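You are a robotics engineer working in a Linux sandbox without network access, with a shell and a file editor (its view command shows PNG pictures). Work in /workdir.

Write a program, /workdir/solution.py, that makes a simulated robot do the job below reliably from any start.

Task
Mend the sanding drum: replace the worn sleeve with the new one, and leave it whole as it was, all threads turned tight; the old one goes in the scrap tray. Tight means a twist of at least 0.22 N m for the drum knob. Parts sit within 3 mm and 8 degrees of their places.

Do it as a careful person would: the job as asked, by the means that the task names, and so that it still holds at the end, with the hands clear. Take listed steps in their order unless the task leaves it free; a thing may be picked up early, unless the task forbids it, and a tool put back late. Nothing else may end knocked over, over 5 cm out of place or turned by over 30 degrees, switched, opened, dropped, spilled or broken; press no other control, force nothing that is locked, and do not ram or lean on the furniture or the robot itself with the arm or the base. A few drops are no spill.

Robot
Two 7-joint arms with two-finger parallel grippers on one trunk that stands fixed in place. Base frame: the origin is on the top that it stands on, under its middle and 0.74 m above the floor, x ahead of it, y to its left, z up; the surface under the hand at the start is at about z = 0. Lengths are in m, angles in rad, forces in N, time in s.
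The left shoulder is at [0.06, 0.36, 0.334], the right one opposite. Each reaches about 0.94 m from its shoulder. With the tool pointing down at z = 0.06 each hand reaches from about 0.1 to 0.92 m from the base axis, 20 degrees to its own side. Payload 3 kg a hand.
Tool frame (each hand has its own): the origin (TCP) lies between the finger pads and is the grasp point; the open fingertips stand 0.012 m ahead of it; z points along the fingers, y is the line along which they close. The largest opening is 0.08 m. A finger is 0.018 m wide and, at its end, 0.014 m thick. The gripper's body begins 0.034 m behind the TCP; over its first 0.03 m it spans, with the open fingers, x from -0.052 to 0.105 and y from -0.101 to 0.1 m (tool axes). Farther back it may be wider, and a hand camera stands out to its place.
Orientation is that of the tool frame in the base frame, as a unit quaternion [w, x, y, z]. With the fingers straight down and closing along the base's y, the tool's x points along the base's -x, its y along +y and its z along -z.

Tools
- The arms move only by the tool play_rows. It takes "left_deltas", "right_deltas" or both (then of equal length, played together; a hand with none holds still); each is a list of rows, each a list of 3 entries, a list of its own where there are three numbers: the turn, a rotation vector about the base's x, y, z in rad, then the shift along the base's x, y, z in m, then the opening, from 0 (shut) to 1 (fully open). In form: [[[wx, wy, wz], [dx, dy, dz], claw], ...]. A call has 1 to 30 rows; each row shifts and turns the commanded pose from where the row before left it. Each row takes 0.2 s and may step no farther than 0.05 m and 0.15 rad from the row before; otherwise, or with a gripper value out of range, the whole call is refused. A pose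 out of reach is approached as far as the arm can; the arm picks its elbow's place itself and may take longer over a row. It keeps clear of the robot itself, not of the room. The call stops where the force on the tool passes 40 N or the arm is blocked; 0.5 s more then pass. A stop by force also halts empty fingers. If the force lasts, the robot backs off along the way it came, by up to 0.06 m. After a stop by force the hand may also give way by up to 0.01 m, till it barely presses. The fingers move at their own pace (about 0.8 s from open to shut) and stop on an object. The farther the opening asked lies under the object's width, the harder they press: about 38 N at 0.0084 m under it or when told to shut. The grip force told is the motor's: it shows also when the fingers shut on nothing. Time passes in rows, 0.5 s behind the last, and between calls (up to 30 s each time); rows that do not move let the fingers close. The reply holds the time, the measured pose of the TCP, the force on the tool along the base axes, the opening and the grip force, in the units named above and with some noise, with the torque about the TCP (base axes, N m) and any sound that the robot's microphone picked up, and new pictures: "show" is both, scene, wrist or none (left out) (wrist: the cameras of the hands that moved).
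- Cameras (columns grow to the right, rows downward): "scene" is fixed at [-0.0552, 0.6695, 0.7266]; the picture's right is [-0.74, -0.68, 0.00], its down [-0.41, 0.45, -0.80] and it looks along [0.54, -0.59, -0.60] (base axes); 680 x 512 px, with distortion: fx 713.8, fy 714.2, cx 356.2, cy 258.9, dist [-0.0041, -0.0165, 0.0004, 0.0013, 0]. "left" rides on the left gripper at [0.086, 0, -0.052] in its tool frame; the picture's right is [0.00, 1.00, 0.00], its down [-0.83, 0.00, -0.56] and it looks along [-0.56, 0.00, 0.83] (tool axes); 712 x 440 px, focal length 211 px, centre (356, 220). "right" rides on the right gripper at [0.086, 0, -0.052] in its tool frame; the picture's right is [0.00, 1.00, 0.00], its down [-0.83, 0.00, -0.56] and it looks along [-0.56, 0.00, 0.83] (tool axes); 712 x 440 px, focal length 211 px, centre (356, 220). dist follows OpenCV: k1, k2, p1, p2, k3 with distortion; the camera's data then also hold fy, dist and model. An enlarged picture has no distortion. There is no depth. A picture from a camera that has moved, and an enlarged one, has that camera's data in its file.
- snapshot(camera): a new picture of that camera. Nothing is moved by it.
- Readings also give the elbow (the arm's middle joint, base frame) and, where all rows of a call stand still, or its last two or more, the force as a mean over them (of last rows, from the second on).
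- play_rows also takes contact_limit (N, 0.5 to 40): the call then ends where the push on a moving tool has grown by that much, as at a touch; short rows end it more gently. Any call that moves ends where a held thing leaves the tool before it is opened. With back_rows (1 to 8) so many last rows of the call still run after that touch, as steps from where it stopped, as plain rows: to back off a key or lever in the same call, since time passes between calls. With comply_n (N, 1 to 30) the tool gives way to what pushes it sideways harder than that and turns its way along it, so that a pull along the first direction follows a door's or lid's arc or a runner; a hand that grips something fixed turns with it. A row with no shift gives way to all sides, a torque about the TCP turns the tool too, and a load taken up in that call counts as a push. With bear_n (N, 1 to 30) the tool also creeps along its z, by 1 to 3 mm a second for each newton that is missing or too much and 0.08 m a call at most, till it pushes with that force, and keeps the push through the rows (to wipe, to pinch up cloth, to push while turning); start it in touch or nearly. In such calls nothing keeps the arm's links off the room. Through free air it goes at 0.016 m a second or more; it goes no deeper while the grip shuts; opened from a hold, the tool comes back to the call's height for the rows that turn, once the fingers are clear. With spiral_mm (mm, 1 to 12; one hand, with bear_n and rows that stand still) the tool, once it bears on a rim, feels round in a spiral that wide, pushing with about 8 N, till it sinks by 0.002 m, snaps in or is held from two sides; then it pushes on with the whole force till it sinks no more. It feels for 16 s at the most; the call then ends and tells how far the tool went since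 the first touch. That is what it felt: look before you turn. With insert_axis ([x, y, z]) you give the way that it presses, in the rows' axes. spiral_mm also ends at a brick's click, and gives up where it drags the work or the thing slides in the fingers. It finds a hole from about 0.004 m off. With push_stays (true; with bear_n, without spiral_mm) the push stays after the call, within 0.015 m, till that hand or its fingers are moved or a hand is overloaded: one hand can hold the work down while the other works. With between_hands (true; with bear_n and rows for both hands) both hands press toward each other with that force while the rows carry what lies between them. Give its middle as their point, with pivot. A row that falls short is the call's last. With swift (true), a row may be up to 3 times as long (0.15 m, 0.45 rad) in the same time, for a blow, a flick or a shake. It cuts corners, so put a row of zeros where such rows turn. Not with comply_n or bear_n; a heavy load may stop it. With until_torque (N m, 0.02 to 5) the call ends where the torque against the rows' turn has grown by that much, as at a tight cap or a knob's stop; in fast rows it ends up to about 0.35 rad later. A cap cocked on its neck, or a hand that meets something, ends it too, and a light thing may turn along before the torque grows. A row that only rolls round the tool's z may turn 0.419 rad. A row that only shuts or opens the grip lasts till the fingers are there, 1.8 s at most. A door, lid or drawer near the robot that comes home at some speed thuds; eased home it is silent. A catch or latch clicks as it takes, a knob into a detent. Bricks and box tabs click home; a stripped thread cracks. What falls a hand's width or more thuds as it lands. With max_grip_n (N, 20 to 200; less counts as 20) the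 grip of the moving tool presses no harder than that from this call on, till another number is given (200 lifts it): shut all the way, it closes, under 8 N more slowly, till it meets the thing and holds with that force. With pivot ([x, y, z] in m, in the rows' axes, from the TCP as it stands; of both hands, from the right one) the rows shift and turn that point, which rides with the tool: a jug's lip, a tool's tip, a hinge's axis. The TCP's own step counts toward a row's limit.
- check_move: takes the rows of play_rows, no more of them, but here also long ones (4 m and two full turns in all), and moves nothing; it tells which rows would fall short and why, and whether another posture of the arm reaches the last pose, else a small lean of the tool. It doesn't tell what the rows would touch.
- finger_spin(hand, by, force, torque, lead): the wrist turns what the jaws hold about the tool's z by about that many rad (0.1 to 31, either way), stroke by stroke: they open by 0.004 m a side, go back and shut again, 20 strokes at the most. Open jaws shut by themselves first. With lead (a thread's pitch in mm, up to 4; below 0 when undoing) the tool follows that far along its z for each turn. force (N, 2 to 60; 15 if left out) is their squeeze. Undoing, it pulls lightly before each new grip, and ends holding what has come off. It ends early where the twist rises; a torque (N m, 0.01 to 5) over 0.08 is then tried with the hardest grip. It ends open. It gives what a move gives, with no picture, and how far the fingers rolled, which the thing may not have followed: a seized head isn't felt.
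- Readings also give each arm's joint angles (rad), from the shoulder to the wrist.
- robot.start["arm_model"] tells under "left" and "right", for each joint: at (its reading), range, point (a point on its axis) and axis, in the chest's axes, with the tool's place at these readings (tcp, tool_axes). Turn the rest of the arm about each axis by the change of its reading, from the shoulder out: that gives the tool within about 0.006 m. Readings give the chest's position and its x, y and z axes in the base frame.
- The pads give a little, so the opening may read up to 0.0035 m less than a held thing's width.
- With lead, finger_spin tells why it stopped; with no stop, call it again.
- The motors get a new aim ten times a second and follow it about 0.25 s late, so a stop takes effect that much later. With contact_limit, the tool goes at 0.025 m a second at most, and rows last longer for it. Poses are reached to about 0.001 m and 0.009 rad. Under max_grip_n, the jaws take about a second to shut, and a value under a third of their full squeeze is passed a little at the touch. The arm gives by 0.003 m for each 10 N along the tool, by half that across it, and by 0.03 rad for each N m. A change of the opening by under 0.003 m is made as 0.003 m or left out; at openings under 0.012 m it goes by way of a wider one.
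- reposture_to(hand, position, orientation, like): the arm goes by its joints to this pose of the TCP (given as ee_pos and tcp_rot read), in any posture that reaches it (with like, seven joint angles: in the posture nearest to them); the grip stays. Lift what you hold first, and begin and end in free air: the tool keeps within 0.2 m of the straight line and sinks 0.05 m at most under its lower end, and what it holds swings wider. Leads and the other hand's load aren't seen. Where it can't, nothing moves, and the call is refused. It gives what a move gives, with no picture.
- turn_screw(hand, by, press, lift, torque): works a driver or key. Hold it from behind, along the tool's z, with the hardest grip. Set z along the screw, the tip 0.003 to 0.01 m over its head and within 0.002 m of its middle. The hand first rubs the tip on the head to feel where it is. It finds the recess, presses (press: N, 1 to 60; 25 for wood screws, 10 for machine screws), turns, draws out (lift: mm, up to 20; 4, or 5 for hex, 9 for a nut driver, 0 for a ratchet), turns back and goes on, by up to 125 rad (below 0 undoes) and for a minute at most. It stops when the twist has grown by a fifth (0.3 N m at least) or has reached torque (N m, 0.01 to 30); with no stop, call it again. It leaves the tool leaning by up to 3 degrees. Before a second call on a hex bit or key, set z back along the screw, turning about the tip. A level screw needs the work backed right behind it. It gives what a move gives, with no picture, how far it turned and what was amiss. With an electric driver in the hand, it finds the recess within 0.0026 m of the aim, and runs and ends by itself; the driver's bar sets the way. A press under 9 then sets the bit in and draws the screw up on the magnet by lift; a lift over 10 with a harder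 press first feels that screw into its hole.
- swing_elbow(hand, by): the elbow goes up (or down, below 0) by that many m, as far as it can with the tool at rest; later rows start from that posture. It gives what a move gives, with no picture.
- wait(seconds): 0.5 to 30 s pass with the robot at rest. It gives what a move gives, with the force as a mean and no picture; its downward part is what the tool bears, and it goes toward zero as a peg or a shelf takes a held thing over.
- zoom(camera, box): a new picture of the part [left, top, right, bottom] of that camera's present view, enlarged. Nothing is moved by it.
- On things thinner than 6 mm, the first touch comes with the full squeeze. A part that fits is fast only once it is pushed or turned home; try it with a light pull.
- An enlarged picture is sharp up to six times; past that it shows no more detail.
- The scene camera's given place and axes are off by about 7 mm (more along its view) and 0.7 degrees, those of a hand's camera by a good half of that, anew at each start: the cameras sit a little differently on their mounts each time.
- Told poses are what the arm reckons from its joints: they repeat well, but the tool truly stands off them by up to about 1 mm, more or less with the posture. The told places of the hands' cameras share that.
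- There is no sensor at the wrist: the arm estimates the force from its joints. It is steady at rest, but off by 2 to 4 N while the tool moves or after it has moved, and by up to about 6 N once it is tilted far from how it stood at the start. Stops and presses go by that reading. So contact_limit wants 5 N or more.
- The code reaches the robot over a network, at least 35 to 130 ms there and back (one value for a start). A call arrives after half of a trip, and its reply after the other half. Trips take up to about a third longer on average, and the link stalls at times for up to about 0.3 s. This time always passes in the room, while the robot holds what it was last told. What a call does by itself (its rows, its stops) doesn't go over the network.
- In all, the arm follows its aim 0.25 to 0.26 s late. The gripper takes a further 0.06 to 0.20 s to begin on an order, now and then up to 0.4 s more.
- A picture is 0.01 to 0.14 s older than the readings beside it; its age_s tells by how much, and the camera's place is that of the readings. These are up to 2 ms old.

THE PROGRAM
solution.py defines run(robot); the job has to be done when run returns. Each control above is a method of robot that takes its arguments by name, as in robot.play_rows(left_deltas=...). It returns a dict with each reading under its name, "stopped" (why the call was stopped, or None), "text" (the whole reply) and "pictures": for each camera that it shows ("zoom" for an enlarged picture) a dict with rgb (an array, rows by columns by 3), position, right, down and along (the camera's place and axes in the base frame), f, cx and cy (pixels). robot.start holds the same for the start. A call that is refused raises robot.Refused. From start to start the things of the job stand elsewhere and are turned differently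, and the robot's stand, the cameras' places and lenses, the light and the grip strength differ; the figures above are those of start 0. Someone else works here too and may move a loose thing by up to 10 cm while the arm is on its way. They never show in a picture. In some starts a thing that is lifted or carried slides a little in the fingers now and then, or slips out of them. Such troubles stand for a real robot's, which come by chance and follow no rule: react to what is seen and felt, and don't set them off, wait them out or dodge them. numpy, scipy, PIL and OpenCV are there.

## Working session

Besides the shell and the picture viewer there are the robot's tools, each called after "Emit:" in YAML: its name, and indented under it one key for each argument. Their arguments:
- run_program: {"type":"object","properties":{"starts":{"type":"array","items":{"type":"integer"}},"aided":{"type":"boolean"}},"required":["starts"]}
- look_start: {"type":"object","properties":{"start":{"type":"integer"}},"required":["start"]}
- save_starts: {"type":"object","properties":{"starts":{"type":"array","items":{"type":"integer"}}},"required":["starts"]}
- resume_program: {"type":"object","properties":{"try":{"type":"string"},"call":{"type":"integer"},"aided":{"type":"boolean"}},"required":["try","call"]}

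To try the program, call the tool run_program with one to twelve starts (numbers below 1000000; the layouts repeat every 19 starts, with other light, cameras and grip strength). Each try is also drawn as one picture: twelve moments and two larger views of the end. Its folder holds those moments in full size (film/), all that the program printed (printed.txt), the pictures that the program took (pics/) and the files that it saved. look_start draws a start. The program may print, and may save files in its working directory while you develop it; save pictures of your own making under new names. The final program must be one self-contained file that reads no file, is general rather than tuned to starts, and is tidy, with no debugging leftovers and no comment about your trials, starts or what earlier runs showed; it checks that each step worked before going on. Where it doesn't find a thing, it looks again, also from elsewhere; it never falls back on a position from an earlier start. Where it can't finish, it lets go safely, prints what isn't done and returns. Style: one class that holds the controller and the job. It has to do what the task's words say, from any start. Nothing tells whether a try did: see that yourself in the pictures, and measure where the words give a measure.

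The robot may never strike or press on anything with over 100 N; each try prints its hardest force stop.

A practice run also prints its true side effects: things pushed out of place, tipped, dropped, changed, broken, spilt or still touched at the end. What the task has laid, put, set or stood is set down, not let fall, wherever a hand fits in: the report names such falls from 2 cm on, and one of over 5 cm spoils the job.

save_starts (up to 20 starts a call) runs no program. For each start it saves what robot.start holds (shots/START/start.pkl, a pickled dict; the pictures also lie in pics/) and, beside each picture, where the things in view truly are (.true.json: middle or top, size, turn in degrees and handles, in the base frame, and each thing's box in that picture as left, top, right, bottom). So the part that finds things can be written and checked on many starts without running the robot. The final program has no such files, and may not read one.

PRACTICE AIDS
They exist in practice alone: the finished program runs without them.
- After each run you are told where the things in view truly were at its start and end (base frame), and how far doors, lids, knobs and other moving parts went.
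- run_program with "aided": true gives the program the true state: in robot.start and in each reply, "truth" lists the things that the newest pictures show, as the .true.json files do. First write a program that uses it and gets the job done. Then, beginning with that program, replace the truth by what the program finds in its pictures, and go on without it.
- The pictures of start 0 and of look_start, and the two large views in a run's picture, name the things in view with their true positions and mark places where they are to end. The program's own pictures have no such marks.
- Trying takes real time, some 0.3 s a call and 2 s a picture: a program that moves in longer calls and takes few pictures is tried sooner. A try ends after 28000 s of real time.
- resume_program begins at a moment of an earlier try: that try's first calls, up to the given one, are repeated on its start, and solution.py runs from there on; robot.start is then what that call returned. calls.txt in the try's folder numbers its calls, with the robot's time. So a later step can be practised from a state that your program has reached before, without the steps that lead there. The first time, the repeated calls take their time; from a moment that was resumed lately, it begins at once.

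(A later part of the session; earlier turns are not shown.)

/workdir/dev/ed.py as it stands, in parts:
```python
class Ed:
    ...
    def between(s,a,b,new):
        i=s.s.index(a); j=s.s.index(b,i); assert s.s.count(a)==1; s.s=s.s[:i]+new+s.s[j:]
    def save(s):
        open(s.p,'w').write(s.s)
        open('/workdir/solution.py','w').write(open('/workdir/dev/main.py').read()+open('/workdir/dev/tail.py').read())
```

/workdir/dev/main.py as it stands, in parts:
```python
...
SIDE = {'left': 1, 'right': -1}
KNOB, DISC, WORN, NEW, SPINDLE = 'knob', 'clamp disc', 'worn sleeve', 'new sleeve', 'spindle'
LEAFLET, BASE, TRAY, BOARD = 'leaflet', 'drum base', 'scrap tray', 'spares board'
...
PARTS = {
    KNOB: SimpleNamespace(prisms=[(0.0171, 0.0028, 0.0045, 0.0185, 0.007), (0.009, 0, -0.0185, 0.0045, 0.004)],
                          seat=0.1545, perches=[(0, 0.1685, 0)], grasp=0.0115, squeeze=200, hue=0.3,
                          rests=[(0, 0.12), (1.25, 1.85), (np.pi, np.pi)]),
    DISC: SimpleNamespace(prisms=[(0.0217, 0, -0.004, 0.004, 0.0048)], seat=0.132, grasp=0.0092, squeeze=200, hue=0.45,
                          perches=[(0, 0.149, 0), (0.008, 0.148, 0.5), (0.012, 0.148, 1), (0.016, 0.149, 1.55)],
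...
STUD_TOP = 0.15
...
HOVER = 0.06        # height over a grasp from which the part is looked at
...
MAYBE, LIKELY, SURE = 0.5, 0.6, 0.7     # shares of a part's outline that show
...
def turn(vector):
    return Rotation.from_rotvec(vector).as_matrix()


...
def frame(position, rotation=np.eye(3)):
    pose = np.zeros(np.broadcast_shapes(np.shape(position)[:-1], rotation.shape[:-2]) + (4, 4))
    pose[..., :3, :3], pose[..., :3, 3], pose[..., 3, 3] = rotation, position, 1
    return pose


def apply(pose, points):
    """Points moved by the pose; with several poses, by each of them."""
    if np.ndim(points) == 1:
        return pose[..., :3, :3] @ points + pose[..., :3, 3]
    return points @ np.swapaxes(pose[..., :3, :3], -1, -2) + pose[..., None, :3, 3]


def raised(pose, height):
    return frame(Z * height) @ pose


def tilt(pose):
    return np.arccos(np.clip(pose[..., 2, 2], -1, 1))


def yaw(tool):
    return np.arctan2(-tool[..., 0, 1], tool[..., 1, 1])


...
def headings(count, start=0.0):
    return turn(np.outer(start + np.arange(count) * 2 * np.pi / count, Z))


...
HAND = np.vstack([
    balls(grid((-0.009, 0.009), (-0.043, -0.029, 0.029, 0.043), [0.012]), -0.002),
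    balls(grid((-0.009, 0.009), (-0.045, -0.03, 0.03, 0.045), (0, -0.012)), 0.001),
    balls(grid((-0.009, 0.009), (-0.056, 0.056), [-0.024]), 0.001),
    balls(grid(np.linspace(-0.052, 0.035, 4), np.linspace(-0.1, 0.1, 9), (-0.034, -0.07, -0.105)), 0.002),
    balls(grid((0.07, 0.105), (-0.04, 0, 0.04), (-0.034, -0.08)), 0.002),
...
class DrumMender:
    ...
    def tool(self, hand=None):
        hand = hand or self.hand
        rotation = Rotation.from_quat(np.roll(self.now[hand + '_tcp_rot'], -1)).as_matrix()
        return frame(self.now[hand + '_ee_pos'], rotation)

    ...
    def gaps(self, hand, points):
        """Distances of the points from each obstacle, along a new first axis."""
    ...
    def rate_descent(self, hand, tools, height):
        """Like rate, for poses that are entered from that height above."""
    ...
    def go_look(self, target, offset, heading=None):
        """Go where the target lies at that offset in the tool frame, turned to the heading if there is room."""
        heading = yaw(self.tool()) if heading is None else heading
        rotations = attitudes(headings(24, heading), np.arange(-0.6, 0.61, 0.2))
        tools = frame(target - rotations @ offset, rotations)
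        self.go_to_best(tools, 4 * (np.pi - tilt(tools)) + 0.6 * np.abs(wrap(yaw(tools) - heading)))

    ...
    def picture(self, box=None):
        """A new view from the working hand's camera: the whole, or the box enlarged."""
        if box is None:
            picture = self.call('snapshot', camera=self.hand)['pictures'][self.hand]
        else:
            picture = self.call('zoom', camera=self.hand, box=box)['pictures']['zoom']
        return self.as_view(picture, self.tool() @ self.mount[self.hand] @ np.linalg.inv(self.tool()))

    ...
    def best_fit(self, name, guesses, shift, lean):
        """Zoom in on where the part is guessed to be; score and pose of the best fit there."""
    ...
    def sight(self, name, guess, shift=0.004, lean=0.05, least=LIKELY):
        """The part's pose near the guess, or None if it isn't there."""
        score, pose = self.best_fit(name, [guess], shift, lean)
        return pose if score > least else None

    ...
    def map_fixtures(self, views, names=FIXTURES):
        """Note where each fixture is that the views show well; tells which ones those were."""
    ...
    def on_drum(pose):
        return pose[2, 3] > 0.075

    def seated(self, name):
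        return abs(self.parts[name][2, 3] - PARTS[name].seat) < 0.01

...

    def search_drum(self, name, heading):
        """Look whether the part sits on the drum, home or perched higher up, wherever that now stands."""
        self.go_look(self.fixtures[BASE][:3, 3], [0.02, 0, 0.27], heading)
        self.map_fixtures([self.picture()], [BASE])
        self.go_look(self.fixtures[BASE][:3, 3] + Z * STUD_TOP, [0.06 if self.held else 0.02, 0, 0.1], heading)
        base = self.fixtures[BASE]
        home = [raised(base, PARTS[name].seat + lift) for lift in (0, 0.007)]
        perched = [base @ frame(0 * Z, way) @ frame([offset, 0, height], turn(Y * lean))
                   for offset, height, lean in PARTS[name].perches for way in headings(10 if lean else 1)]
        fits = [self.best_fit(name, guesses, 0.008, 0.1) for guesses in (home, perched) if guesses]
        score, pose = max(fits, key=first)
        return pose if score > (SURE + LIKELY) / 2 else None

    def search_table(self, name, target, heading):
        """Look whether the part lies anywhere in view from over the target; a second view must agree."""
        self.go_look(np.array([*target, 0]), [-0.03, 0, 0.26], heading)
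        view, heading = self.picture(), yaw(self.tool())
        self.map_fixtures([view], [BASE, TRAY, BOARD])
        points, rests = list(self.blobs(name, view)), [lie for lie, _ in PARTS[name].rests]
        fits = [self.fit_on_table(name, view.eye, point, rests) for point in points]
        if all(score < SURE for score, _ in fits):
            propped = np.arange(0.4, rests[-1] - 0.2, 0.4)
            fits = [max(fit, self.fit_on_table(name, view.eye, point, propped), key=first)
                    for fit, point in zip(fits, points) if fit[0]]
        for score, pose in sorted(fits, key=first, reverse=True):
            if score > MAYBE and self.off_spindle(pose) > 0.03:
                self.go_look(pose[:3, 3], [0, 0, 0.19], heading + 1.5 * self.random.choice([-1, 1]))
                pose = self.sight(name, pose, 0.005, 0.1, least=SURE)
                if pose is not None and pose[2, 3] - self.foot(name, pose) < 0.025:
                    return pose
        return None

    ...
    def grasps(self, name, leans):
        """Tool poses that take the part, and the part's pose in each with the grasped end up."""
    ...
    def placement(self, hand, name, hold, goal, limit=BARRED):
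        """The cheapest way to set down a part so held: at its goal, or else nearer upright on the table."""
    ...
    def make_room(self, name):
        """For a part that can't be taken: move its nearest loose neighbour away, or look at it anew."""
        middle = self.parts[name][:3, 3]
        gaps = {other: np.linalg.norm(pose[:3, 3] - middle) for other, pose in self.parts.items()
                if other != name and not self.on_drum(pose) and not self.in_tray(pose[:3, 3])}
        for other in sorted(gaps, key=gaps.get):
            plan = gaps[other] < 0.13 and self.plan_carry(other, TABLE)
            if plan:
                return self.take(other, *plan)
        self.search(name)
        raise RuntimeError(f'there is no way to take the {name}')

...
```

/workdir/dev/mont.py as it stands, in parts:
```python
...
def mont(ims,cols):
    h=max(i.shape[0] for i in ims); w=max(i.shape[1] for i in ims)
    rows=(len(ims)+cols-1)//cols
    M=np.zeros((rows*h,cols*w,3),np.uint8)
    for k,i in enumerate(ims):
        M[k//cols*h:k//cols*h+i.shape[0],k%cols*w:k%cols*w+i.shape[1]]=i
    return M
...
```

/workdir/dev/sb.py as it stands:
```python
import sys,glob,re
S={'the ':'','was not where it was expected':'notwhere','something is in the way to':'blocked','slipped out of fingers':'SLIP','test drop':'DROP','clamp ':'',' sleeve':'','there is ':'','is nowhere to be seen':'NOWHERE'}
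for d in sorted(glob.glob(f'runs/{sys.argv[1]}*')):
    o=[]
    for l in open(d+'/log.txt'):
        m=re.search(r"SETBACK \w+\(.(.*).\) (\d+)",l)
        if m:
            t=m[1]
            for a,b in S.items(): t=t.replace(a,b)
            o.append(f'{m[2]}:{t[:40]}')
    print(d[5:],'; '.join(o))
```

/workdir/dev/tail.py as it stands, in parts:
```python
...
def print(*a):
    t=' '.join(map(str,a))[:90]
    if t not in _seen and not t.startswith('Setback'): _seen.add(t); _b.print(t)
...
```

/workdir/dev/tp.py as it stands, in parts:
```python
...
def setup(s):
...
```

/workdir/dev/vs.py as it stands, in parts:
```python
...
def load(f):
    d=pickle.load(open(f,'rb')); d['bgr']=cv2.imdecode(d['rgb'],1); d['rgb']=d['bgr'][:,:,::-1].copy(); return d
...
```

Emit:
run_program:
  starts: [3065,3066,3070,3071,3077,3080,3082,3084,3085,3089,3090,3096]

```text
start 3065: the program ran to its end; ended at 860 s after 413 calls; force stops 0; side effects: none; picture: runs/041_start3065/film.png
truly, at the start (base frame, m): sanding drum middle [0.273, -0.043, 0.075], turned -135.0 degrees; new sleeve middle [0.483, 0.251, 0.021], turned 98.0 degrees; clamp disc middle [0.273, -0.043, 0.132], turned -135.0 degrees; drum knob middle [0.273, -0.043, 0.154], turned -135.0 degrees; worn sleeve middle [0.273, -0.043, 0.09], turned -135.0 degrees; scrap tray top [0.354, -0.359, 0.004], turned 84.0 degrees; leaflet middle [0.6, -0.195, 0.133], turned -87.0 degrees; spares board middle [0.344, 0.209, 0.012], turned -82.0 degrees; scrap tray middle [0.354, -0.359, 0.018], turned -96.0 degrees
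truly, at the end (base frame, m): sanding drum middle [0.272, -0.042, 0.075], turned -135.0 degrees; new sleeve middle [0.272, -0.042, 0.09], turned -87.0 degrees; clamp disc middle [0.272, -0.041, 0.132], turned -83.0 degrees; drum knob middle [0.272, -0.042, 0.154], turned 111.0 degrees; worn sleeve middle [0.366, -0.34, 0.042], turned 149.0 degrees; scrap tray top [0.355, -0.36, 0.004], turned 84.0 degrees; scrap tray middle [0.355, -0.36, 0.018], turned -96.0 degrees
The drum is mended.

start 3066: the program ran to its end; ended at 791 s after 364 calls; force stops 0; side effects: none; picture: runs/041_start3066/film.png
truly, at the start (base frame, m): sanding drum middle [0.274, 0.002, 0.075], turned -114.0 degrees; new sleeve middle [0.314, 0.285, 0.047], turned -149.0 degrees; clamp disc middle [0.274, 0.002, 0.132], turned -114.0 degrees; drum knob middle [0.274, 0.002, 0.154], turned -114.0 degrees; worn sleeve middle [0.274, 0.002, 0.09], turned -114.0 degrees; scrap tray top [0.266, -0.315, 0.004], turned 85.0 degrees; leaflet middle [0.535, -0.031, 0.133], turned -90.0 degrees; spares board middle [0.253, 0.264, 0.012], turned -92.0 degrees; scrap tray middle [0.266, -0.315, 0.018], turned -95.0 degrees
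truly, at the end (base frame, m): sanding drum middle [0.274, 0.001, 0.075], turned -114.0 degrees; new sleeve middle [0.274, 0.001, 0.09], turned 149.0 degrees; clamp disc middle [0.273, 0.0, 0.132], turned 8.0 degrees; drum knob middle [0.274, 0.001, 0.154], turned -34.0 degrees; worn sleeve middle [0.273, -0.317, 0.042], turned -75.0 degrees; scrap tray top [0.266, -0.315, 0.004], turned 85.0 degrees; scrap tray middle [0.266, -0.315, 0.018], turned -95.0 degrees
The drum is mended.

start 3070: the program ran to its end; ended at 857 s after 389 calls; force stops 0; side effects: none; picture: runs/041_start3070/film.png
truly, at the start (base frame, m): sanding drum middle [0.369, -0.077, 0.075], turned -58.0 degrees; new sleeve middle [0.366, 0.093, 0.021], turned -157.0 degrees; clamp disc middle [0.369, -0.077, 0.132], turned -58.0 degrees; drum knob middle [0.369, -0.077, 0.154], turned -58.0 degrees; worn sleeve middle [0.369, -0.077, 0.09], turned -58.0 degrees; scrap tray top [0.296, -0.313, 0.004], turned 78.0 degrees; scrap tray middle [0.296, -0.313, 0.018], turned -102.0 degrees; leaflet middle [0.6, -0.007, 0.133], turned -90.0 degrees; spares board middle [0.301, 0.242, 0.012], turned -111.0 degrees
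truly, at the end (base frame, m): sanding drum middle [0.368, -0.078, 0.075], turned -58.0 degrees; new sleeve middle [0.368, -0.077, 0.09], turned 4.0 degrees; clamp disc middle [0.369, -0.078, 0.132], turned -63.0 degrees; drum knob middle [0.368, -0.078, 0.154], turned 59.0 degrees; worn sleeve middle [0.297, -0.312, 0.042], turned -48.0 degrees; scrap tray top [0.296, -0.313, 0.004], turned 78.0 degrees; scrap tray middle [0.296, -0.313, 0.018], turned -102.0 degrees
The drum is mended.

start 3071: the program ran to its end; ended at 673 s after 326 calls; force stops 0; side effects: none; picture: runs/041_start3071/film.png
truly, at the start (base frame, m): sanding drum middle [0.235, 0.035, 0.075], turned -73.0 degrees; new sleeve middle [0.341, 0.091, 0.021], turned -127.0 degrees; clamp disc middle [0.235, 0.035, 0.132], turned -73.0 degrees; drum knob middle [0.235, 0.035, 0.154], turned -73.0 degrees; worn sleeve middle [0.235, 0.035, 0.09], turned -73.0 degrees; scrap tray top [0.333, -0.227, 0.004], turned 103.0 degrees; leaflet middle [0.535, 0.069, 0.133], turned -92.0 degrees; spares board middle [0.299, 0.284, 0.012], turned -96.0 degrees; scrap tray middle [0.333, -0.227, 0.018], turned -77.0 degrees
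truly, at the end (base frame, m): sanding drum middle [0.234, 0.034, 0.075], turned -73.0 degrees; new sleeve middle [0.341, 0.089, 0.021], turned -126.0 degrees; clamp disc middle [0.33, -0.087, 0.004], turned 149.0 degrees; drum knob middle [0.361, 0.126, 0.019], turned -76.0 degrees; worn sleeve middle [0.234, 0.034, 0.09], turned -73.0 degrees; scrap tray top [0.333, -0.227, 0.004], turned 103.0 degrees; spares board middle [0.299, 0.284, 0.012], turned -96.0 degrees
Not done: put the worn sleeve in the scrap tray; fit the new sleeve; fit the clamp disc; s

start 3077: the program ran to its end; ended at 872 s after 427 calls; force stops 0; side effects: none; picture: runs/041_start3077/film.png
truly, at the start (base frame, m): sanding drum middle [0.423, 0.055, 0.075], turned -65.0 degrees; new sleeve middle [0.359, 0.174, 0.021], turned -176.0 degrees; clamp disc middle [0.423, 0.055, 0.132], turned -65.0 degrees; drum knob middle [0.423, 0.055, 0.154], turned -65.0 degrees; worn sleeve middle [0.423, 0.055, 0.09], turned -65.0 degrees; scrap tray top [0.369, -0.168, 0.004], turned 103.0 degrees; scrap tray middle [0.369, -0.168, 0.018], turned -77.0 degrees; leaflet middle [0.636, 0.119, 0.133], turned -94.0 degrees; spares board middle [0.35, 0.319, 0.012], turned -88.0 degrees
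truly, at the end (base frame, m): sanding drum middle [0.422, 0.051, 0.075], turned -65.0 degrees; new sleeve middle [0.422, 0.052, 0.09], turned 27.0 degrees; clamp disc middle [0.422, 0.051, 0.132], turned 0.0 degrees; drum knob middle [0.422, 0.051, 0.154], turned 68.0 degrees; worn sleeve middle [0.372, -0.169, 0.042], turned 158.0 degrees; scrap tray top [0.37, -0.169, 0.004], turned 103.0 degrees; spares board middle [0.35, 0.319, 0.012], turned -88.0 degrees
The drum is mended.

start 3080: the program ran to its end; ended at 816 s after 382 calls; force stops 0; side effects: none; picture: runs/041_start3080/film.png
truly, at the start (base frame, m): sanding drum middle [0.261, -0.011, 0.075], turned -113.0 degrees; new sleeve middle [0.427, 0.171, 0.021], turned -87.0 degrees; clamp disc middle [0.261, -0.011, 0.132], turned -113.0 degrees; drum knob middle [0.261, -0.011, 0.154], turned -113.0 degrees; worn sleeve middle [0.261, -0.011, 0.09], turned -113.0 degrees; scrap tray top [0.319, -0.254, 0.004], turned 97.0 degrees; spares board middle [0.276, 0.224, 0.012], turned -83.0 degrees; leaflet middle [0.551, -0.088, 0.133], turned -88.0 degrees; scrap tray middle [0.319, -0.254, 0.018], turned -83.0 degrees
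truly, at the end (base frame, m): sanding drum middle [0.26, -0.011, 0.075], turned -113.0 degrees; new sleeve middle [0.26, -0.01, 0.09], turned -42.0 degrees; clamp disc middle [0.26, -0.011, 0.132], turned -146.0 degrees; drum knob middle [0.26, -0.011, 0.154], turned -113.0 degrees; worn sleeve middle [0.32, -0.252, 0.042], turned 73.0 degrees; scrap tray top [0.319, -0.255, 0.004], turned 97.0 degrees
The drum is mended.

start 3082: the program ran to its end; ended at 574 s after 307 calls; force stops 0; side effects: none; picture: runs/041_start3082/film.png
truly, at the start (base frame, m): sanding drum middle [0.274, 0.143, 0.075], turned -139.0 degrees; new sleeve middle [0.366, 0.205, 0.021], turned 34.0 degrees; clamp disc middle [0.274, 0.143, 0.132], turned -139.0 degrees; drum knob middle [0.274, 0.143, 0.154], turned -139.0 degrees; worn sleeve middle [0.274, 0.143, 0.09], turned -139.0 degrees; scrap tray top [0.353, -0.139, 0.004], turned 68.0 degrees; leaflet middle [0.575, 0.018, 0.133], turned -86.0 degrees; scrap tray middle [0.353, -0.139, 0.018], turned -112.0 degrees; spares board middle [0.332, 0.362, 0.012], turned -80.0 degrees
truly, at the end (base frame, m): sanding drum middle [0.274, 0.142, 0.075], turned -138.0 degrees; new sleeve middle [0.366, 0.205, 0.021], turned 34.0 degrees; clamp disc middle [0.18, -0.007, 0.004], turned -32.0 degrees; drum knob middle [0.39, 0.053, 0.019], turned -165.0 degrees; worn sleeve middle [0.274, 0.142, 0.09], turned -138.0 degrees; scrap tray top [0.353, -0.139, 0.004], turned 68.0 degrees; spares board middle [0.332, 0.362, 0.012], turned -80.0 degrees
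Not done: put the worn sleeve in the scrap tray; fit the new sleeve; fit the clamp disc; s

start 3084: the program ran to its end; ended at 872 s after 413 calls; force stops 0; side effects: none; picture: runs/041_start3084/film.png
truly, at the start (base frame, m): sanding drum middle [0.273, -0.043, 0.075], turned -135.0 degrees; new sleeve middle [0.483, 0.25, 0.021], turned 98.0 degrees; clamp disc middle [0.273, -0.043, 0.132], turned -135.0 degrees; drum knob middle [0.273, -0.043, 0.154], turned -135.0 degrees; worn sleeve middle [0.273, -0.043, 0.09], turned -135.0 degrees; scrap tray top [0.354, -0.359, 0.004], turned 84.0 degrees; leaflet middle [0.6, -0.196, 0.133], turned -87.0 degrees; spares board middle [0.344, 0.208, 0.012], turned -82.0 degrees; scrap tray middle [0.354, -0.359, 0.018], turned -96.0 degrees
truly, at the end (base frame, m): sanding drum middle [0.272, -0.042, 0.075], turned -135.0 degrees; new sleeve middle [0.272, -0.043, 0.09], turned 65.0 degrees; clamp disc middle [0.272, -0.042, 0.132], turned 149.0 degrees; drum knob middle [0.272, -0.042, 0.154], turned 68.0 degrees; worn sleeve middle [0.356, -0.361, 0.042], turned -90.0 degrees; scrap tray top [0.354, -0.359, 0.004], turned 84.0 degrees; scrap tray middle [0.354, -0.359, 0.018], turned -96.0 degrees
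The drum is mended.

start 3085: the program ran to its end; ended at 830 s after 383 calls; force stops 0; side effects: none; picture: runs/041_start3085/film.png
truly, at the start (base frame, m): sanding drum middle [0.274, 0.002, 0.075], turned -114.0 degrees; new sleeve middle [0.314, 0.285, 0.047], turned -149.0 degrees; clamp disc middle [0.274, 0.002, 0.132], turned -114.0 degrees; drum knob middle [0.274, 0.002, 0.154], turned -114.0 degrees; worn sleeve middle [0.274, 0.002, 0.09], turned -114.0 degrees; scrap tray top [0.266, -0.315, 0.004], turned 85.0 degrees; leaflet middle [0.535, -0.031, 0.133], turned -90.0 degrees; spares board middle [0.253, 0.264, 0.012], turned -92.0 degrees; scrap tray middle [0.266, -0.315, 0.018], turned -95.0 degrees
truly, at the end (base frame, m): sanding drum middle [0.274, -0.004, 0.075], turned -114.0 degrees; new sleeve middle [0.274, -0.004, 0.09], turned 84.0 degrees; clamp disc middle [0.274, -0.004, 0.132], turned 8.0 degrees; drum knob middle [0.274, -0.004, 0.154], turned -4.0 degrees; worn sleeve middle [0.273, -0.315, 0.042], turned -89.0 degrees; scrap tray top [0.266, -0.315, 0.004], turned 85.0 degrees; scrap tray middle [0.266, -0.315, 0.018], turned -95.0 degrees
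The drum is mended.

start 3089: the program ran to its end; ended at 865 s after 416 calls; force stops 0; side effects: none; picture: runs/041_start3089/film.png
truly, at the start (base frame, m): sanding drum middle [0.369, -0.077, 0.075], turned -58.0 degrees; new sleeve middle [0.366, 0.094, 0.021], turned -157.0 degrees; clamp disc middle [0.369, -0.077, 0.132], turned -58.0 degrees; drum knob middle [0.369, -0.077, 0.154], turned -58.0 degrees; worn sleeve middle [0.369, -0.077, 0.09], turned -58.0 degrees; scrap tray top [0.296, -0.313, 0.004], turned 78.0 degrees; leaflet middle [0.6, -0.007, 0.133], turned -90.0 degrees; spares board middle [0.301, 0.242, 0.012], turned -111.0 degrees; scrap tray middle [0.296, -0.313, 0.018], turned -102.0 degrees
truly, at the end (base frame, m): sanding drum middle [0.363, -0.076, 0.075], turned -58.0 degrees; new sleeve middle [0.363, -0.076, 0.09], turned -12.0 degrees; clamp disc middle [0.363, -0.075, 0.132], turned 90.0 degrees; drum knob middle [0.363, -0.076, 0.154], turned -37.0 degrees; worn sleeve middle [0.297, -0.312, 0.042], turned -48.0 degrees; scrap tray top [0.296, -0.313, 0.004], turned 78.0 degrees; scrap tray middle [0.296, -0.313, 0.018], turned -102.0 degrees
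The drum is mended.

start 3090: the program ran to its end; ended at 863 s after 400 calls; force stops 0; side effects: none; picture: runs/041_start3090/film.png
truly, at the start (base frame, m): sanding drum middle [0.235, 0.035, 0.075], turned -73.0 degrees; new sleeve middle [0.341, 0.091, 0.021], turned -127.0 degrees; clamp disc middle [0.235, 0.035, 0.132], turned -73.0 degrees; drum knob middle [0.235, 0.035, 0.154], turned -73.0 degrees; worn sleeve middle [0.235, 0.035, 0.09], turned -73.0 degrees; scrap tray top [0.333, -0.227, 0.004], turned 103.0 degrees; leaflet middle [0.535, 0.069, 0.133], turned -92.0 degrees; spares board middle [0.299, 0.284, 0.012], turned -96.0 degrees; scrap tray middle [0.333, -0.227, 0.018], turned -77.0 degrees
truly, at the end (base frame, m): sanding drum middle [0.227, 0.03, 0.075], turned -74.0 degrees; new sleeve middle [0.227, 0.03, 0.09], turned 68.0 degrees; clamp disc middle [0.227, 0.03, 0.132], turned 120.0 degrees; drum knob middle [0.227, 0.03, 0.154], turned -68.0 degrees; worn sleeve middle [0.332, -0.228, 0.042], turned -35.0 degrees; scrap tray top [0.333, -0.227, 0.004], turned 103.0 degrees; spares board middle [0.299, 0.284, 0.012], turned -96.0 degrees
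The drum is mended.

start 3096: the program ran to its end; ended at 859 s after 409 calls; force stops 0; side effects: none; picture: runs/041_start3096/film.png
truly, at the start (base frame, m): sanding drum middle [0.423, 0.055, 0.075], turned -65.0 degrees; new sleeve middle [0.359, 0.174, 0.021], turned -176.0 degrees; clamp disc middle [0.423, 0.055, 0.132], turned -65.0 degrees; drum knob middle [0.423, 0.055, 0.154], turned -65.0 degrees; worn sleeve middle [0.423, 0.055, 0.09], turned -65.0 degrees; scrap tray top [0.369, -0.168, 0.004], turned 103.0 degrees; scrap tray middle [0.369, -0.168, 0.018], turned -77.0 degrees; spares board middle [0.35, 0.319, 0.012], turned -88.0 degrees; leaflet middle [0.636, 0.119, 0.133], turned -94.0 degrees
truly, at the end (base frame, m): sanding drum middle [0.421, 0.051, 0.075], turned -64.0 degrees; new sleeve middle [0.42, 0.051, 0.09], turned 57.0 degrees; worn sleeve middle [0.373, -0.169, 0.042], turned 158.0 degrees; scrap tray top [0.369, -0.168, 0.004], turned 103.0 degrees; spares board middle [0.35, 0.319, 0.012], turned -88.0 degrees
The drum is mended.
```

```bash
cd /workdir && python3 dev/sb.py 041 | cut -c1-330; for s in 3071 3082; do echo == $s; awk '/STEP bring \(.worn/{p=1} p' runs/041_start$s/log.txt | head -26 | cut -c1-215; done
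```

```text
041_start3065 
041_start3066 
041_start3070 
041_start3071 0:knob did not come to rest on table; 1:hand did not get where it was sent; 2:hand did not get where it was sent; 3:no way to take worn; 4:no way to take worn; 5:no way to take worn; 6:no way to take worn; 7:no way to take worn; 8:no way to take worn; 9:no way to take worn; 10:no way to take worn; 11:no way to take
041_start3077 0:knob notwhere
041_start3080 
041_start3082 0:no way to take worn; 1:no way to take worn; 2:no way to take worn; 3:no way to take worn; 4:no way to take worn; 5:no way to take worn; 6:no way to take worn; 7:no way to take worn; 8:no way to take worn; 9:no way to take worn; 10:no way to take worn; 11:no way to take worn; 12:no way to take worn; 13:no way to t
041_start3084 
041_start3085 0:knob notwhere
041_start3089 0:knob SLIP; 1:disc SLIP
041_start3090 
041_start3096 0:something is in way to new
== 3071
379 STEP bring ('worn sleeve', 'scrap tray') real 346
382   c play_r r  [0.3314, -0.0866, 0.1739] w 0.0584 F [-0.1, -1.0, -0.3] q [0.65, 0.13, 0.05, 2.33, 0.19, 1.31, 0.19] 
383   c repost r  [0.2945, -0.0426, 0.2222] w 0.0584 F [0.7, 0.1, 0.2] q [0.84, -0.12, 0.06, 2.47, 0.1, 1.1, 0.64] 
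384   c repost r  [0.2475, 0.0321, 0.2698] w 0.0584 F [0.9, -0.3, 1.5] q [1.11, -0.26, 0.01, 2.52, 0.01, 0.87, 1.12] 
385   c play_r r  [0.2488, 0.0315, 0.2698] w 0.0584 F [0.3, 0.2, 1.4] q [1.11, -0.26, 0.02, 2.52, -0.0, 0.87, 1.12] 
385 map [('drum base', [0.228, 0.032], 105)] missed []
386   c play_r r  [0.2475, 0.0328, 0.2509] w 0.0584 F [0.6, 0.2, 2.2] q [1.11, -0.22, 0.02, 2.55, 0.01, 0.82, 1.12] 
386 sight 36 worn sleeve  2 0.87  ([0.2327, 0.0324, 0.0903], 0.5) d [4.7 0.4 0.3] 
386 sight 37 worn sleeve  21 0.66  ([0.2512, 0.0363, 0.149], 47.4) d [ 23.2   4.3 -14. ] 
386 SETBACK RuntimeError('there is no way to take the worn sleeve') 3
392   c play_r r  [0.2478, 0.032, 0.2699] w 0.0584 F [0.4, -0.9, 0.5] q [1.1, -0.26, 0.02, 2.53, 0.0, 0.87, 1.13] 
392 map [('drum base', [0.228, 0.032], 109)] missed []
394   c play_r r  [0.2486, 0.0316, 0.2495] w 0.0584 F [0.2, -0.2, 0.3] q [1.1, -0.22, 0.02, 2.55, 0.01, 0.81, 1.11] 
394 sight 38 worn sleeve  2 0.88  ([0.2328, 0.0321, 0.0902], 0.4) d [4.8 0.1 0.2] 
394 sight 39 worn sleeve  21 0.64  ([0.2449, 0.0251, 0.1547], 47.6) d [16.9 -6.9 -8.3] 
394 SETBACK RuntimeError('there is no way to take the worn sleeve') 4
402   c play_r r  [0.2476, 0.0317, 0.27] w 0.0584 F [1.2, -0.4, 1.1] q [1.09, -0.26, 0.03, 2.53, 0.01, 0.87, 1.12] 
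402 map [('drum base', [0.228, 0.032], 105)] missed []
403   c play_r r  [0.2474, 0.0267, 0.2501] w 0.0584 F [0.4, 0.9, 0.8] q [1.05, -0.24, 0.07, 2.56, 0.02, 0.82, 1.37] 
403 sight 40 worn sleeve  2 0.89  ([0.2317, 0.0325, 0.0905], 1.2) d [3.7 0.5 0.5] 
403 sight 41 worn sleeve  21 0.67  ([0.2425, 0.0301, 0.1578], 47.4) d [14.5 -1.9 -5.2] 
403 SETBACK RuntimeError('there is no way to take the worn sleeve') 5
412   c play_r r  [0.2485, 0.0323, 0.2696] w 0.0584 F [0.8, -1.6, 0.3] q [1.08, -0.26, 0.04, 2.52, 0.01, 0.87, 1.12] 
412 map [('drum base', [0.228, 0.032], 105)] missed []
413   c play_r r  [0.2468, 0.0377, 0.2498] w 0.0584 F [1.7, -0.8, -0.1] q [1.1, -0.21, 0.02, 2.53, 0.01, 0.82, 0.86] 
413 sight 42 worn sleeve  2 0.85  ([0.2322, 0.0319, 0.0909], 1.1) d [ 4.2 -0.1  0.9] 
== 3082
392 STEP bring ('worn sleeve', 'scrap tray') real 358
395   c play_r r  [0.1805, -0.0086, 0.1463] w 0.0578 F [-2.0, -1.2, 1.0] q [1.08, -0.12, 0.02, 2.8, 1.24, 0.65, 0.8] 
396   c repost r  [0.1806, 0.0449, 0.1895] w 0.0578 F [-1.7, -2.2, 0.4] q [1.07, -0.1, 0.06, 2.62, 0.88, 0.78, 0.86] 
397   c repost r  [0.2179, 0.089, 0.2296] w 0.0578 F [-1.0, -0.9, -0.2] q [1.05, -0.04, 0.09, 2.4, 0.47, 0.87, 0.97] 
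399   c repost r  [0.2924, 0.1436, 0.2696] w 0.0578 F [-2.2, 0.1, -0.5] q [1.05, 0.09, 0.09, 2.13, -0.01, 0.93, 1.14] 
400   c play_r r  [0.2916, 0.1444, 0.2708] w 0.0578 F [-2.3, -0.4, -1.5] q [1.05, 0.09, 0.09, 2.12, -0.01, 0.93, 1.15] 
400 map [('drum base', [0.272, 0.144], 45)] missed []
401   c play_r r  [0.2921, 0.1437, 0.2498] w 0.0578 F [-1.9, 1.4, -0.1] q [1.05, 0.11, 0.09, 2.15, -0.02, 0.87, 1.14] 
401 sight 35 worn sleeve  2 0.85  ([0.2728, 0.1423, 0.0906], 1.0) d [ 0.8 -1.7  0.6] 
401 sight 36 worn sleeve  21 0.46 FAIL ([0.266, 0.1439, 0.1494], 31.3) d [ -6.   -0.1 -13.6] 
401 SETBACK RuntimeError('there is no way to take the worn sleeve') 0
409   c play_r r  [0.2919, 0.1438, 0.2695] w 0.0578 F [-0.8, -0.6, -1.0] q [1.05, 0.09, 0.1, 2.12, -0.02, 0.93, 1.15] 
409 map [('drum base', [0.272, 0.144], 45)] missed []
410   c play_r r  [0.2923, 0.1443, 0.2509] w 0.0578 F [0.2, -0.1, 0.8] q [1.04, 0.12, 0.1, 2.14, -0.01, 0.88, 1.15] 
410 sight 37 worn sleeve  2 0.83  ([0.2729, 0.1421, 0.0908], 0.9) d [ 0.9 -1.9  0.8] 
410 sight 38 worn sleeve  21 0.52 FAIL ([0.2868, 0.138, 0.1553], 48.5) d [14.8 -6.  -7.7] 
410 SETBACK RuntimeError('there is no way to take the worn sleeve') 1
417   c play_r r  [0.2912, 0.1397, 0.2695] w 0.0578 F [-1.3, 0.3, -1.2] q [1.05, 0.08, 0.09, 2.14, -0.01, 0.92, 1.4] 
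417 map [('drum base', [0.272, 0.144], 45)] missed []
419   c repost r  [0.2912, 0.149, 0.25] w 0.0578 F [-0.7, 1.7, 0.3] q [1.14, 0.12, 0.01, 2.14, -0.0, 0.88, 0.88] 
420   c play_r r  [0.2914, 0.1497, 0.25] w 0.0578 F [-0.6, 0.3, 0.0] q [1.14, 0.13, 0.01, 2.12, -0.0, 0.89, 0.89] 
420 sight 39 worn sleeve  2 0.87  ([0.2727, 0.1419, 0.091], 0.9) d [ 0.7 -2.1  1. ] 
420 sight 40 worn sleeve  21 0.67  ([0.2894, 0.14, 0.1522], 48.5) d [ 17.4  -4.  -10.8] 
420 SETBACK RuntimeError('there is no way to take the worn sleeve') 2
427   c repost r  [0.2909, 0.1385, 0.2705] w 0.0578 F [-2.1, 0.9, -1.2] q [1.15, 0.07, -0.01, 2.14, 0.0, 0.92, 1.4] 
428   c play_r r  [0.292, 0.1391, 0.2693] w 0.0578 F [-1.8, 0.5, -0.2] q [1.14, 0.08, -0.01, 2.14, 0.0, 0.92, 1.4] 
```

```bash
cd /workdir && grep -n -B9 -A1 "SETBACK" runs/041_start3071/log.txt | head -34 | cut -c1-260; python3 - <<'EOF'
import sys; sys.path.insert(0,'dev'); from tp import *
np.set_printoptions(precision=3,suppress=True,linewidth=170)
for f in ('runs/041_start3082/state0.pkl','runs/041_start3071/state3.pkl'):
    st=pickle.load(open(f,'rb')); m=setup(12); m.__dict__.update({k:v for k,v in st.items() if k!='now'}); m.now.update(st['now'])
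    print({k:(v[:3,3],round(float(tilt(v)),2)) for k,v in m.parts.items()}); print({k:(v[:2,3],round(float(yaw(v)),2)) for k,v in m.fixtures.items()}); print(m.hand,m.now['left_ee_pos'])
    tools,holds=m.grasps(WORN,[0])
    for h in SIDE:
        c,q=m.rate_descent(h,tools,HOVER+0.04); i=c.argmin(); print(h,c.min().round(2),q[i])
        w=m.placement(h,WORN,holds[i],TRAY); print('  place',w.place,round(w.cost,2))
        g=m.gaps(h,apply(tools[i],HAND[:,:3]))-HAND[:,3]; print(g.min(axis=1),g.argmin(axis=1))
EOF
```

```text
151-313   c finger r {'by': -31} [0.2334, 0.0345, 0.1784] w 0.0363 F [1.1, -0.3, 0.4] q [1.16, -0.08, -0.0, 2.62, -0.01, 0.6, -3.17] ['fingers rolled: -2.793', 'strokes: 2', 'stopped: it has come off its thread and is still held']
152-315   c play_r r  [0.2332, 0.0337, 0.2536] w 0.0363 F [0.6, 0.2, 0.2] q [1.15, -0.24, 0.0, 2.56, -0.01, 0.82, -3.17] 
153-321   c repost r  [0.3598, 0.1252, 0.2535] w 0.0363 F [0.5, 0.5, -0.7] q [0.98, 0.16, 0.04, 2.08, -0.01, 0.91, 1.03] 
154-324   c play_r r  [0.3601, 0.1252, 0.0603] w 0.0363 F [0.2, -0.1, 0.8] q [1.0, 0.52, 0.02, 2.13, -0.03, 0.5, 1.04] 
155-324 sight 29 knob held 1 0.77  ([0.3596, 0.1243, 0.049], 0.4) d [-0.8 -0.3  0.2] 
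156-324   settled [ 0.3 -0.1 -0.5] [ 4.  6. -0.] False
157-324 LOWER knob table [0.3596 0.1243 0.049 ] hold [ 0.5 -0.8 11.3] [-0.01 -0.   -1.  ]
158-326   c play_r r {'contact_limit': 6} [0.3605, 0.1259, 0.0514] w 0.0363 F [1.2, 0.0, 1.8] q [1.0, 0.55, 0.02, 2.12, -0.03, 0.48, 1.04] ['stopped in row 5 (right hand): the force on the tool changed by as much as was asked; the commanded pose now l']
159-326 lowered short 21.6
160:326 SETBACK RuntimeError('the knob did not come to rest on the table') 0
161-328   c play_r r  [0.3596, 0.1249, 0.1731] w 0.0363 F [1.3, 1.1, 0.9] q [0.98, 0.28, 0.04, 2.14, -0.02, 0.72, 1.03] 
--
185-356 sight 33 clamp disc  1 0.85  ([0.2326, 0.0327, 0.1319], 1.9) d [-0.6  0.  -1.4] 
186-357   c play_r r {'contact_limit': 7} [0.2327, 0.0328, 0.144] w 0.0581 F [0.0, -0.1, -0.2] q [1.16, 0.06, 0.16, 2.57, -0.97, 0.78, -0.77] 
187-358   c play_r r {'contact_limit': 7} [0.2327, 0.0327, 0.144] w 0.0581 F [0.1, -0.1, -0.1] q [1.15, 0.06, 0.16, 2.57, -0.95, 0.78, -0.78] 
188-358   settled [ 0.1 -0.  -0.1] [-3. -4. -1.] False
189-360   c play_r r {'max_grip_n': 200} [0.2326, 0.033, 0.1441] w 0.0426 F [0.3, 0.0, -0.1] q [1.15, 0.06, 0.16, 2.57, -0.95, 0.78, -0.78] 
190-361   c play_r r  [0.232, 0.033, 0.2257] w 0.0426 F [-0.1, -0.6, 0.3] q [1.16, -0.15, 0.18, 2.57, -0.76, 0.9, -1.0] 
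191-363   c repost r  [0.2898, -0.0296, 0.2266] w 0.0426 F [1.8, 1.2, 1.3] q [0.97, -0.08, 0.06, 2.41, -0.17, 1.18, -0.29] 
192-365   c repost r  [0.3607, 0.0327, 0.2265] w 0.0426 F [0.4, -1.1, 0.4] q [0.81, 0.22, -0.04, 2.05, 0.43, 1.35, 0.57] 
193-368   c play_r r  [0.3609, 0.035, 0.0543] w 0.0426 F [-2.1, -2.8, 20.6] q [0.74, 0.55, 0.06, 2.08, 0.47, 1.0, 0.42] 
194:368 SETBACK RuntimeError('the hand did not get where it was sent') 1
195-369   c play_r r  [0.3587, 0.032, 0.1128] w 0.0426 F [0.5, -0.5, 0.8] q [0.74, 0.42, 0.05, 2.1, 0.44, 1.11, 0.49] 
196:369 SETBACK RuntimeError('the hand did not get where it was sent') 2
197-370   c play_r r  [0.3589, 0.0321, 0.1194] w 0.0426 F [0.0, -0.5, 0.1] q [0.74, 0.4, 0.05, 2.1, 0.44, 1.12, 0.5] 
--
209-379 STEP bring ('worn sleeve', 'scrap tray') real 346
210-382   c play_r r  [0.3314, -0.0866, 0.1739] w 0.0584 F [-0.1, -1.0, -0.3] q [0.65, 0.13, 0.05, 2.33, 0.19, 1.31, 0.19] 
211-383   c repost r  [0.2945, -0.0426, 0.2222] w 0.0584 F [0.7, 0.1, 0.2] q [0.84, -0.12, 0.06, 2.47, 0.1, 1.1, 0.64] 
212-384   c repost r  [0.2475, 0.0321, 0.2698] w 0.0584 F [0.9, -0.3, 1.5] q [1.11, -0.26, 0.01, 2.52, 0.01, 0.87, 1.12] 
213-385   c play_r r  [0.2488, 0.0315, 0.2698] w 0.0584 F [0.3, 0.2, 1.4] q [1.11, -0.26, 0.02, 2.52, -0.0, 0.87, 1.12] 
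214-385 map [('drum base', [0.228, 0.032], 105)] missed []
215-386   c play_r r  [0.2475, 0.0328, 0.2509] w 0.0584 F [0.6, 0.2, 2.2] q [1.11, -0.22, 0.02, 2.55, 0.01, 0.82, 1.12] 
216-386 sight 36 worn sleeve  2 0.87  ([0.2327, 0.0324, 0.0903], 0.5) d [4.7 0.4 0.3] 
{'spindle': (array([0.273, 0.142, 0.1  ]), 0.0), 'new sleeve': (array([0.273, 0.142, 0.151]), 0.85), 'knob': (array([0.39 , 0.053, 0.019]), 0.0), 'clamp disc': (array([ 0.181, -0.008,  0.004]), 0.0), 'worn sleeve': (array([0.273, 0.142, 0.091]), 0.0)}
{'leaflet': (array([0.5  , 0.012]), 1.62), 'drum base': (array([0.272, 0.144]), 0.79), 'scrap tray': (array([ 0.356, -0.14 ]), 1.22), 'spares board': (array([0.332, 0.364]), 0.17)}
right [0.2498, 0.64, 0.2603]
left 1000.0 [ 0.796 -0.235  0.     3.025  0.     0.352  1.582]
  place scrap tray 1.17
[ 0.091  0.319  0.132  0.149  0.282  0.158  0.298  0.1    0.259  0.213  0.15   0.151  0.14   0.004  0.011 -0.016  0.112  0.13   0.152  0.009] [106 142 146 146 143  28  28   0 142 109 109 109   3  94  12  94   0   0 142  20]
right 104.75 [ 1.17   0.329  0.     2.24  -0.     0.573 -1.186]
  place scrap tray 3.47
[ 0.138  0.326  0.134  0.151  0.095  0.263  0.162  0.303  0.1    0.258  0.209  0.146  0.147  0.141  0.004  0.011 -0.018  0.119  0.135  0.152  0.009] [150 133  52  52 150  30 142 142   0 146 146 146 146   0  94  10  94 144 144   7  12]
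{'spindle': (array([0.233, 0.032, 0.1  ]), 0.0), 'new sleeve': (array([0.233, 0.032, 0.15 ]), 0.82), 'knob': (array([0.36 , 0.124, 0.02 ]), 0.0), 'clamp disc': (array([ 0.33 , -0.087,  0.004]), 0.0), 'worn sleeve': (array([0.233, 0.032, 0.09 ]), 0.0)}
{'leaflet': (array([0.46 , 0.068]), 1.57), 'drum base': (array([0.228, 0.032]), 1.83), 'scrap tray': (array([ 0.336, -0.236]), 1.83), 'spares board': (array([0.296, 0.284]), 1.48)}
right [0.2506, 0.6392, 0.2602]
left 105.48 [ 1.085 -0.06   0.     2.822  0.     0.379 -2.318]
  place scrap tray 1.19
[ 0.149  0.21   0.103  0.118  0.17   0.158  0.293  0.099  0.278  0.171  0.156  0.159  0.16   0.004  0.011 -0.022  0.124  0.141  0.147  0.009] [ 28  52  52  52  54 142 142   0 133 146 133 133  28  94  12  94   4   4   7  18]
right 105.04 [ 1.156  0.075  0.     2.638 -0.     0.429 -1.723]
  place scrap tray 4.39
[ 0.149  0.21   0.103  0.118  0.111  0.366  0.158  0.293  0.099  0.278  0.171  0.156  0.159  0.16   0.004  0.011 -0.022  0.124  0.141  0.147  0.009] [ 28  52  52  52  30  30 142 142   0 133 146 133 133  28  94  12  94   4   4   7  18]
```

```bash
cd /workdir && for f in runs/03[3-9]_*/log.txt runs/04*/log.txt; do grep -m1 "sight.*new sleeve  21" $f | awk -v f=${f:5:13} '$1<140 && $7>0 {print f,$3,$7,$8,$9,$10,$11,$12}'; done; echo; echo other leaning drum fits accepted:; grep -h "sight.* \(21\|31\) 0\.\(6[5-9]\|[789]\)" runs/03[0-9]_*/log.txt runs/040*/log.txt | grep -v "0\.0[0-9]*\], " | cut -c1-110 | head -30
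```

```text
033_start3014 20 0.36 FAIL ([0.2309, 0.0403, 0.1567], 12.5)
034_start3033 20 0.34 FAIL ([0.2208, 0.0383, 0.1594], 9.5)
039_start3044 20 0.55 FAIL ([0.2912, 0.1465, 0.1505], 46.8)
040_start3052 20 0.49 FAIL ([0.2243, 0.0402, 0.1579], 15.4)
040_start3063 20 0.53 FAIL ([0.2565, 0.1461, 0.1556], 11.3)
041_start3071 20 0.68 ([0.2491, 0.0354, 0.1504], 47.3) d
041_start3082 20 0.70 ([0.2895, 0.1479, 0.1513], 48.5) d
041_start3090 20 0.38 FAIL ([0.2284, 0.0384, 0.1522], 15.0)

other leaning drum fits accepted:
108 sight 18 new sleeve  21 0.67  ([0.2541, 0.0328, 0.1517], 48.1) d [ 22.1  -3.2 -11.3] err [  88.3  -57.7 -1
793 sight 95 worn sleeve  21 0.65  ([0.2399, 0.0413, 0.1586], 47.8) d [11.9  5.3 -4.4] err [ -5.3   5.3 -68.7]
826 sight 99 worn sleeve  21 0.66  ([0.2486, 0.0375, 0.152], 47.1) d [ 20.6   5.5 -11. ] err [-14.7   1.5 -62.
855 sight 103 worn sleeve  21 0.67  ([0.2483, 0.038, 0.1523], 47.1) d [ 20.3   2.  -10.7] err [-14.2   1.8 -62
869 sight 105 worn sleeve  21 0.66  ([0.2454, 0.0384, 0.1549], 46.9) d [17.4  6.4 -8.1] err [-11.4   2.  -64.9
467 sight 43 worn sleeve  21 0.84  ([0.3122, 0.093, 0.1511], 24.2) d [-15.8 -15.  -11.9] err [ 2.8 -4.   2.8] 
557 sight 51 worn sleeve  21 0.77  ([0.3115, 0.0976, 0.1533], 26.7) d [-24.5 -10.4  -9.7] err [ 2.5 -1.4  0.7]
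441 sight 40 worn sleeve  21 0.66  ([0.2495, 0.0317, 0.1502], 47.1) d [ 21.5  -4.3 -12.8] err [-15.7  -3.4 -60
416 sight 36 clamp disc  31 0.86  ([0.3849, 0.0789, 0.1358], 1.0) d [  0.9  -1.1 -13.2] err [ 1.1 -0.1 -3.8] t
945 sight 120 clamp disc  31 0.89  ([0.2721, -0.0428, 0.134], 1.4) d [  0.1   1.2 -15. ] err [-0.1  0.2 -2. ] 
369 sight 36 clamp disc  31 0.86  ([0.3339, -0.0218, 0.135], 0.5) d [  1.9  -1.8 -14. ] err [ 2.1  0.2 -3. ] t
449 sight 46 worn sleeve  21 0.66  ([0.3541, -0.0135, 0.1577], 46.2) d [22.1 10.5 -5.3] err [-19.5   7.5 -67.6
```

```bash
cd /workdir && python3 - <<'EOF'
import cv2,sys; sys.path.insert(0,'dev'); from mont import mont
ims=[cv2.resize(cv2.imread(f),(330,330)) for f in ('runs/041_start3071/s020.jpg','runs/041_start3082/s020.jpg','runs/041_start3071/s037.jpg')]
cv2.imwrite('/tmp/m.png',mont(ims,3))
EOF
```

```text
(no output)
```

View /tmp/m.png

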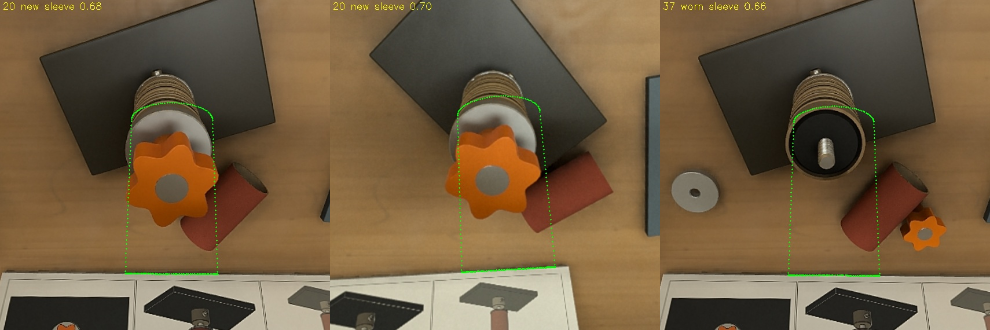

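```bash
cd /workdir && python3 - <<'EOF'
import sys; sys.path.insert(0,'dev'); from ed import Ed
e=Ed('dev/main.py')
e.between('''    def search_drum(self, name, heading):''','''    def search_table(''','''    def search_drum(self, name, heading):
        """Look whether the part sits on the drum, home or perched higher up, wherever that now stands."""
        if any(self.seated(other) and PARTS[other].seat >= PARTS[name].seat for other in self.parts.keys() - {SPINDLE}):
            return None
        self.go_look(self.fixtures[BASE][:3, 3], [0.02, 0, 0.27], heading)
        self.map_fixtures([self.picture()], [BASE])
        base, offset, least = self.fixtures[BASE], [0.06 if self.held else 0.02, 0, 0.1], (SURE + LIKELY) / 2
        self.go_look(base[:3, 3] + Z * STUD_TOP, offset, heading)
        home = [raised(base, PARTS[name].seat + lift) for lift in (0, 0.007)]
        perched = [base @ frame(0 * Z, way) @ frame([aside, 0, height], turn(Y * lean))
                   for aside, height, lean in PARTS[name].perches for way in headings(10 if lean else 1)]
        score, pose = max((self.best_fit(name, guesses, 0.008, 0.1) for guesses in (home, perched) if guesses), key=first)
        if score <= least:
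            return None
        if tilt(pose) < 0.1:
            return pose
        # A leaning outline can match other edges by chance, so a second view must agree.
        self.go_look(base[:3, 3] + Z * STUD_TOP, offset, yaw(self.tool()) + 1.5 * self.random.choice([-1, 1]))
        return self.sight(name, pose, 0.005, 0.1, least)

''')
e.rep('''        score, pose = max((self.best_fit(name, guesses, 0.008, 0.1) for guesses in (home, perched) if guesses), key=first)
''','''        fits = [self.best_fit(name, guesses, 0.008, 0.1) for guesses in (home, perched) if guesses]
        score, pose = max(fits, key=first)
''')
e.rep('''if other != name and not self.on_drum(pose) and not self.in_tray''','''if other != name and not self.seated(other) and not self.in_tray''')
e.save()
EOF
awk 'length>120' dev/main.py; grep -n "def search(self" -A 20 dev/main.py
```

```text
741:    def search(self, name):
742-        """Look for a part from one place after another, beginning near the hand."""
743-        away = int(self.off_spindle(self.parts.pop(name, self.tool())) > 0.04)
744-        here, drum = self.tool()[:2, 3], self.fixtures[BASE][:2, 3]
745-        looks = [partial(self.search_drum, name, heading) for heading in (0, 1.3, -1.3)]
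746-        if PARTS[name].rests:
747-            places = [(here, 0), (here, 1.5), (here, -1.5), (drum + [0.1, 0.3], 0.5), (drum + [0.1, -0.3], -0.5),
748-                      (drum - [0.15, 0], 2.2), (drum - [0.15, 0], -2.2)]
749-            table = [partial(self.search_table, name, *place) for place in places]
750-            looks = table[:away] + looks[:1] + table[away:3] + looks[1:] + table[3:]
751-        for look in looks:
752-            try:
753-                pose = look()
754-            except (RuntimeError, self.robot.Refused):
755-                continue
756-            if pose is not None:
757-                return self.note(name, pose)
758-        raise RuntimeError(f'the {name} is nowhere to be seen')
759-
760-    def calibrate(self):
761-        """Find how the working hand's camera truly sits, from the bearings of the mounted knob."""
```

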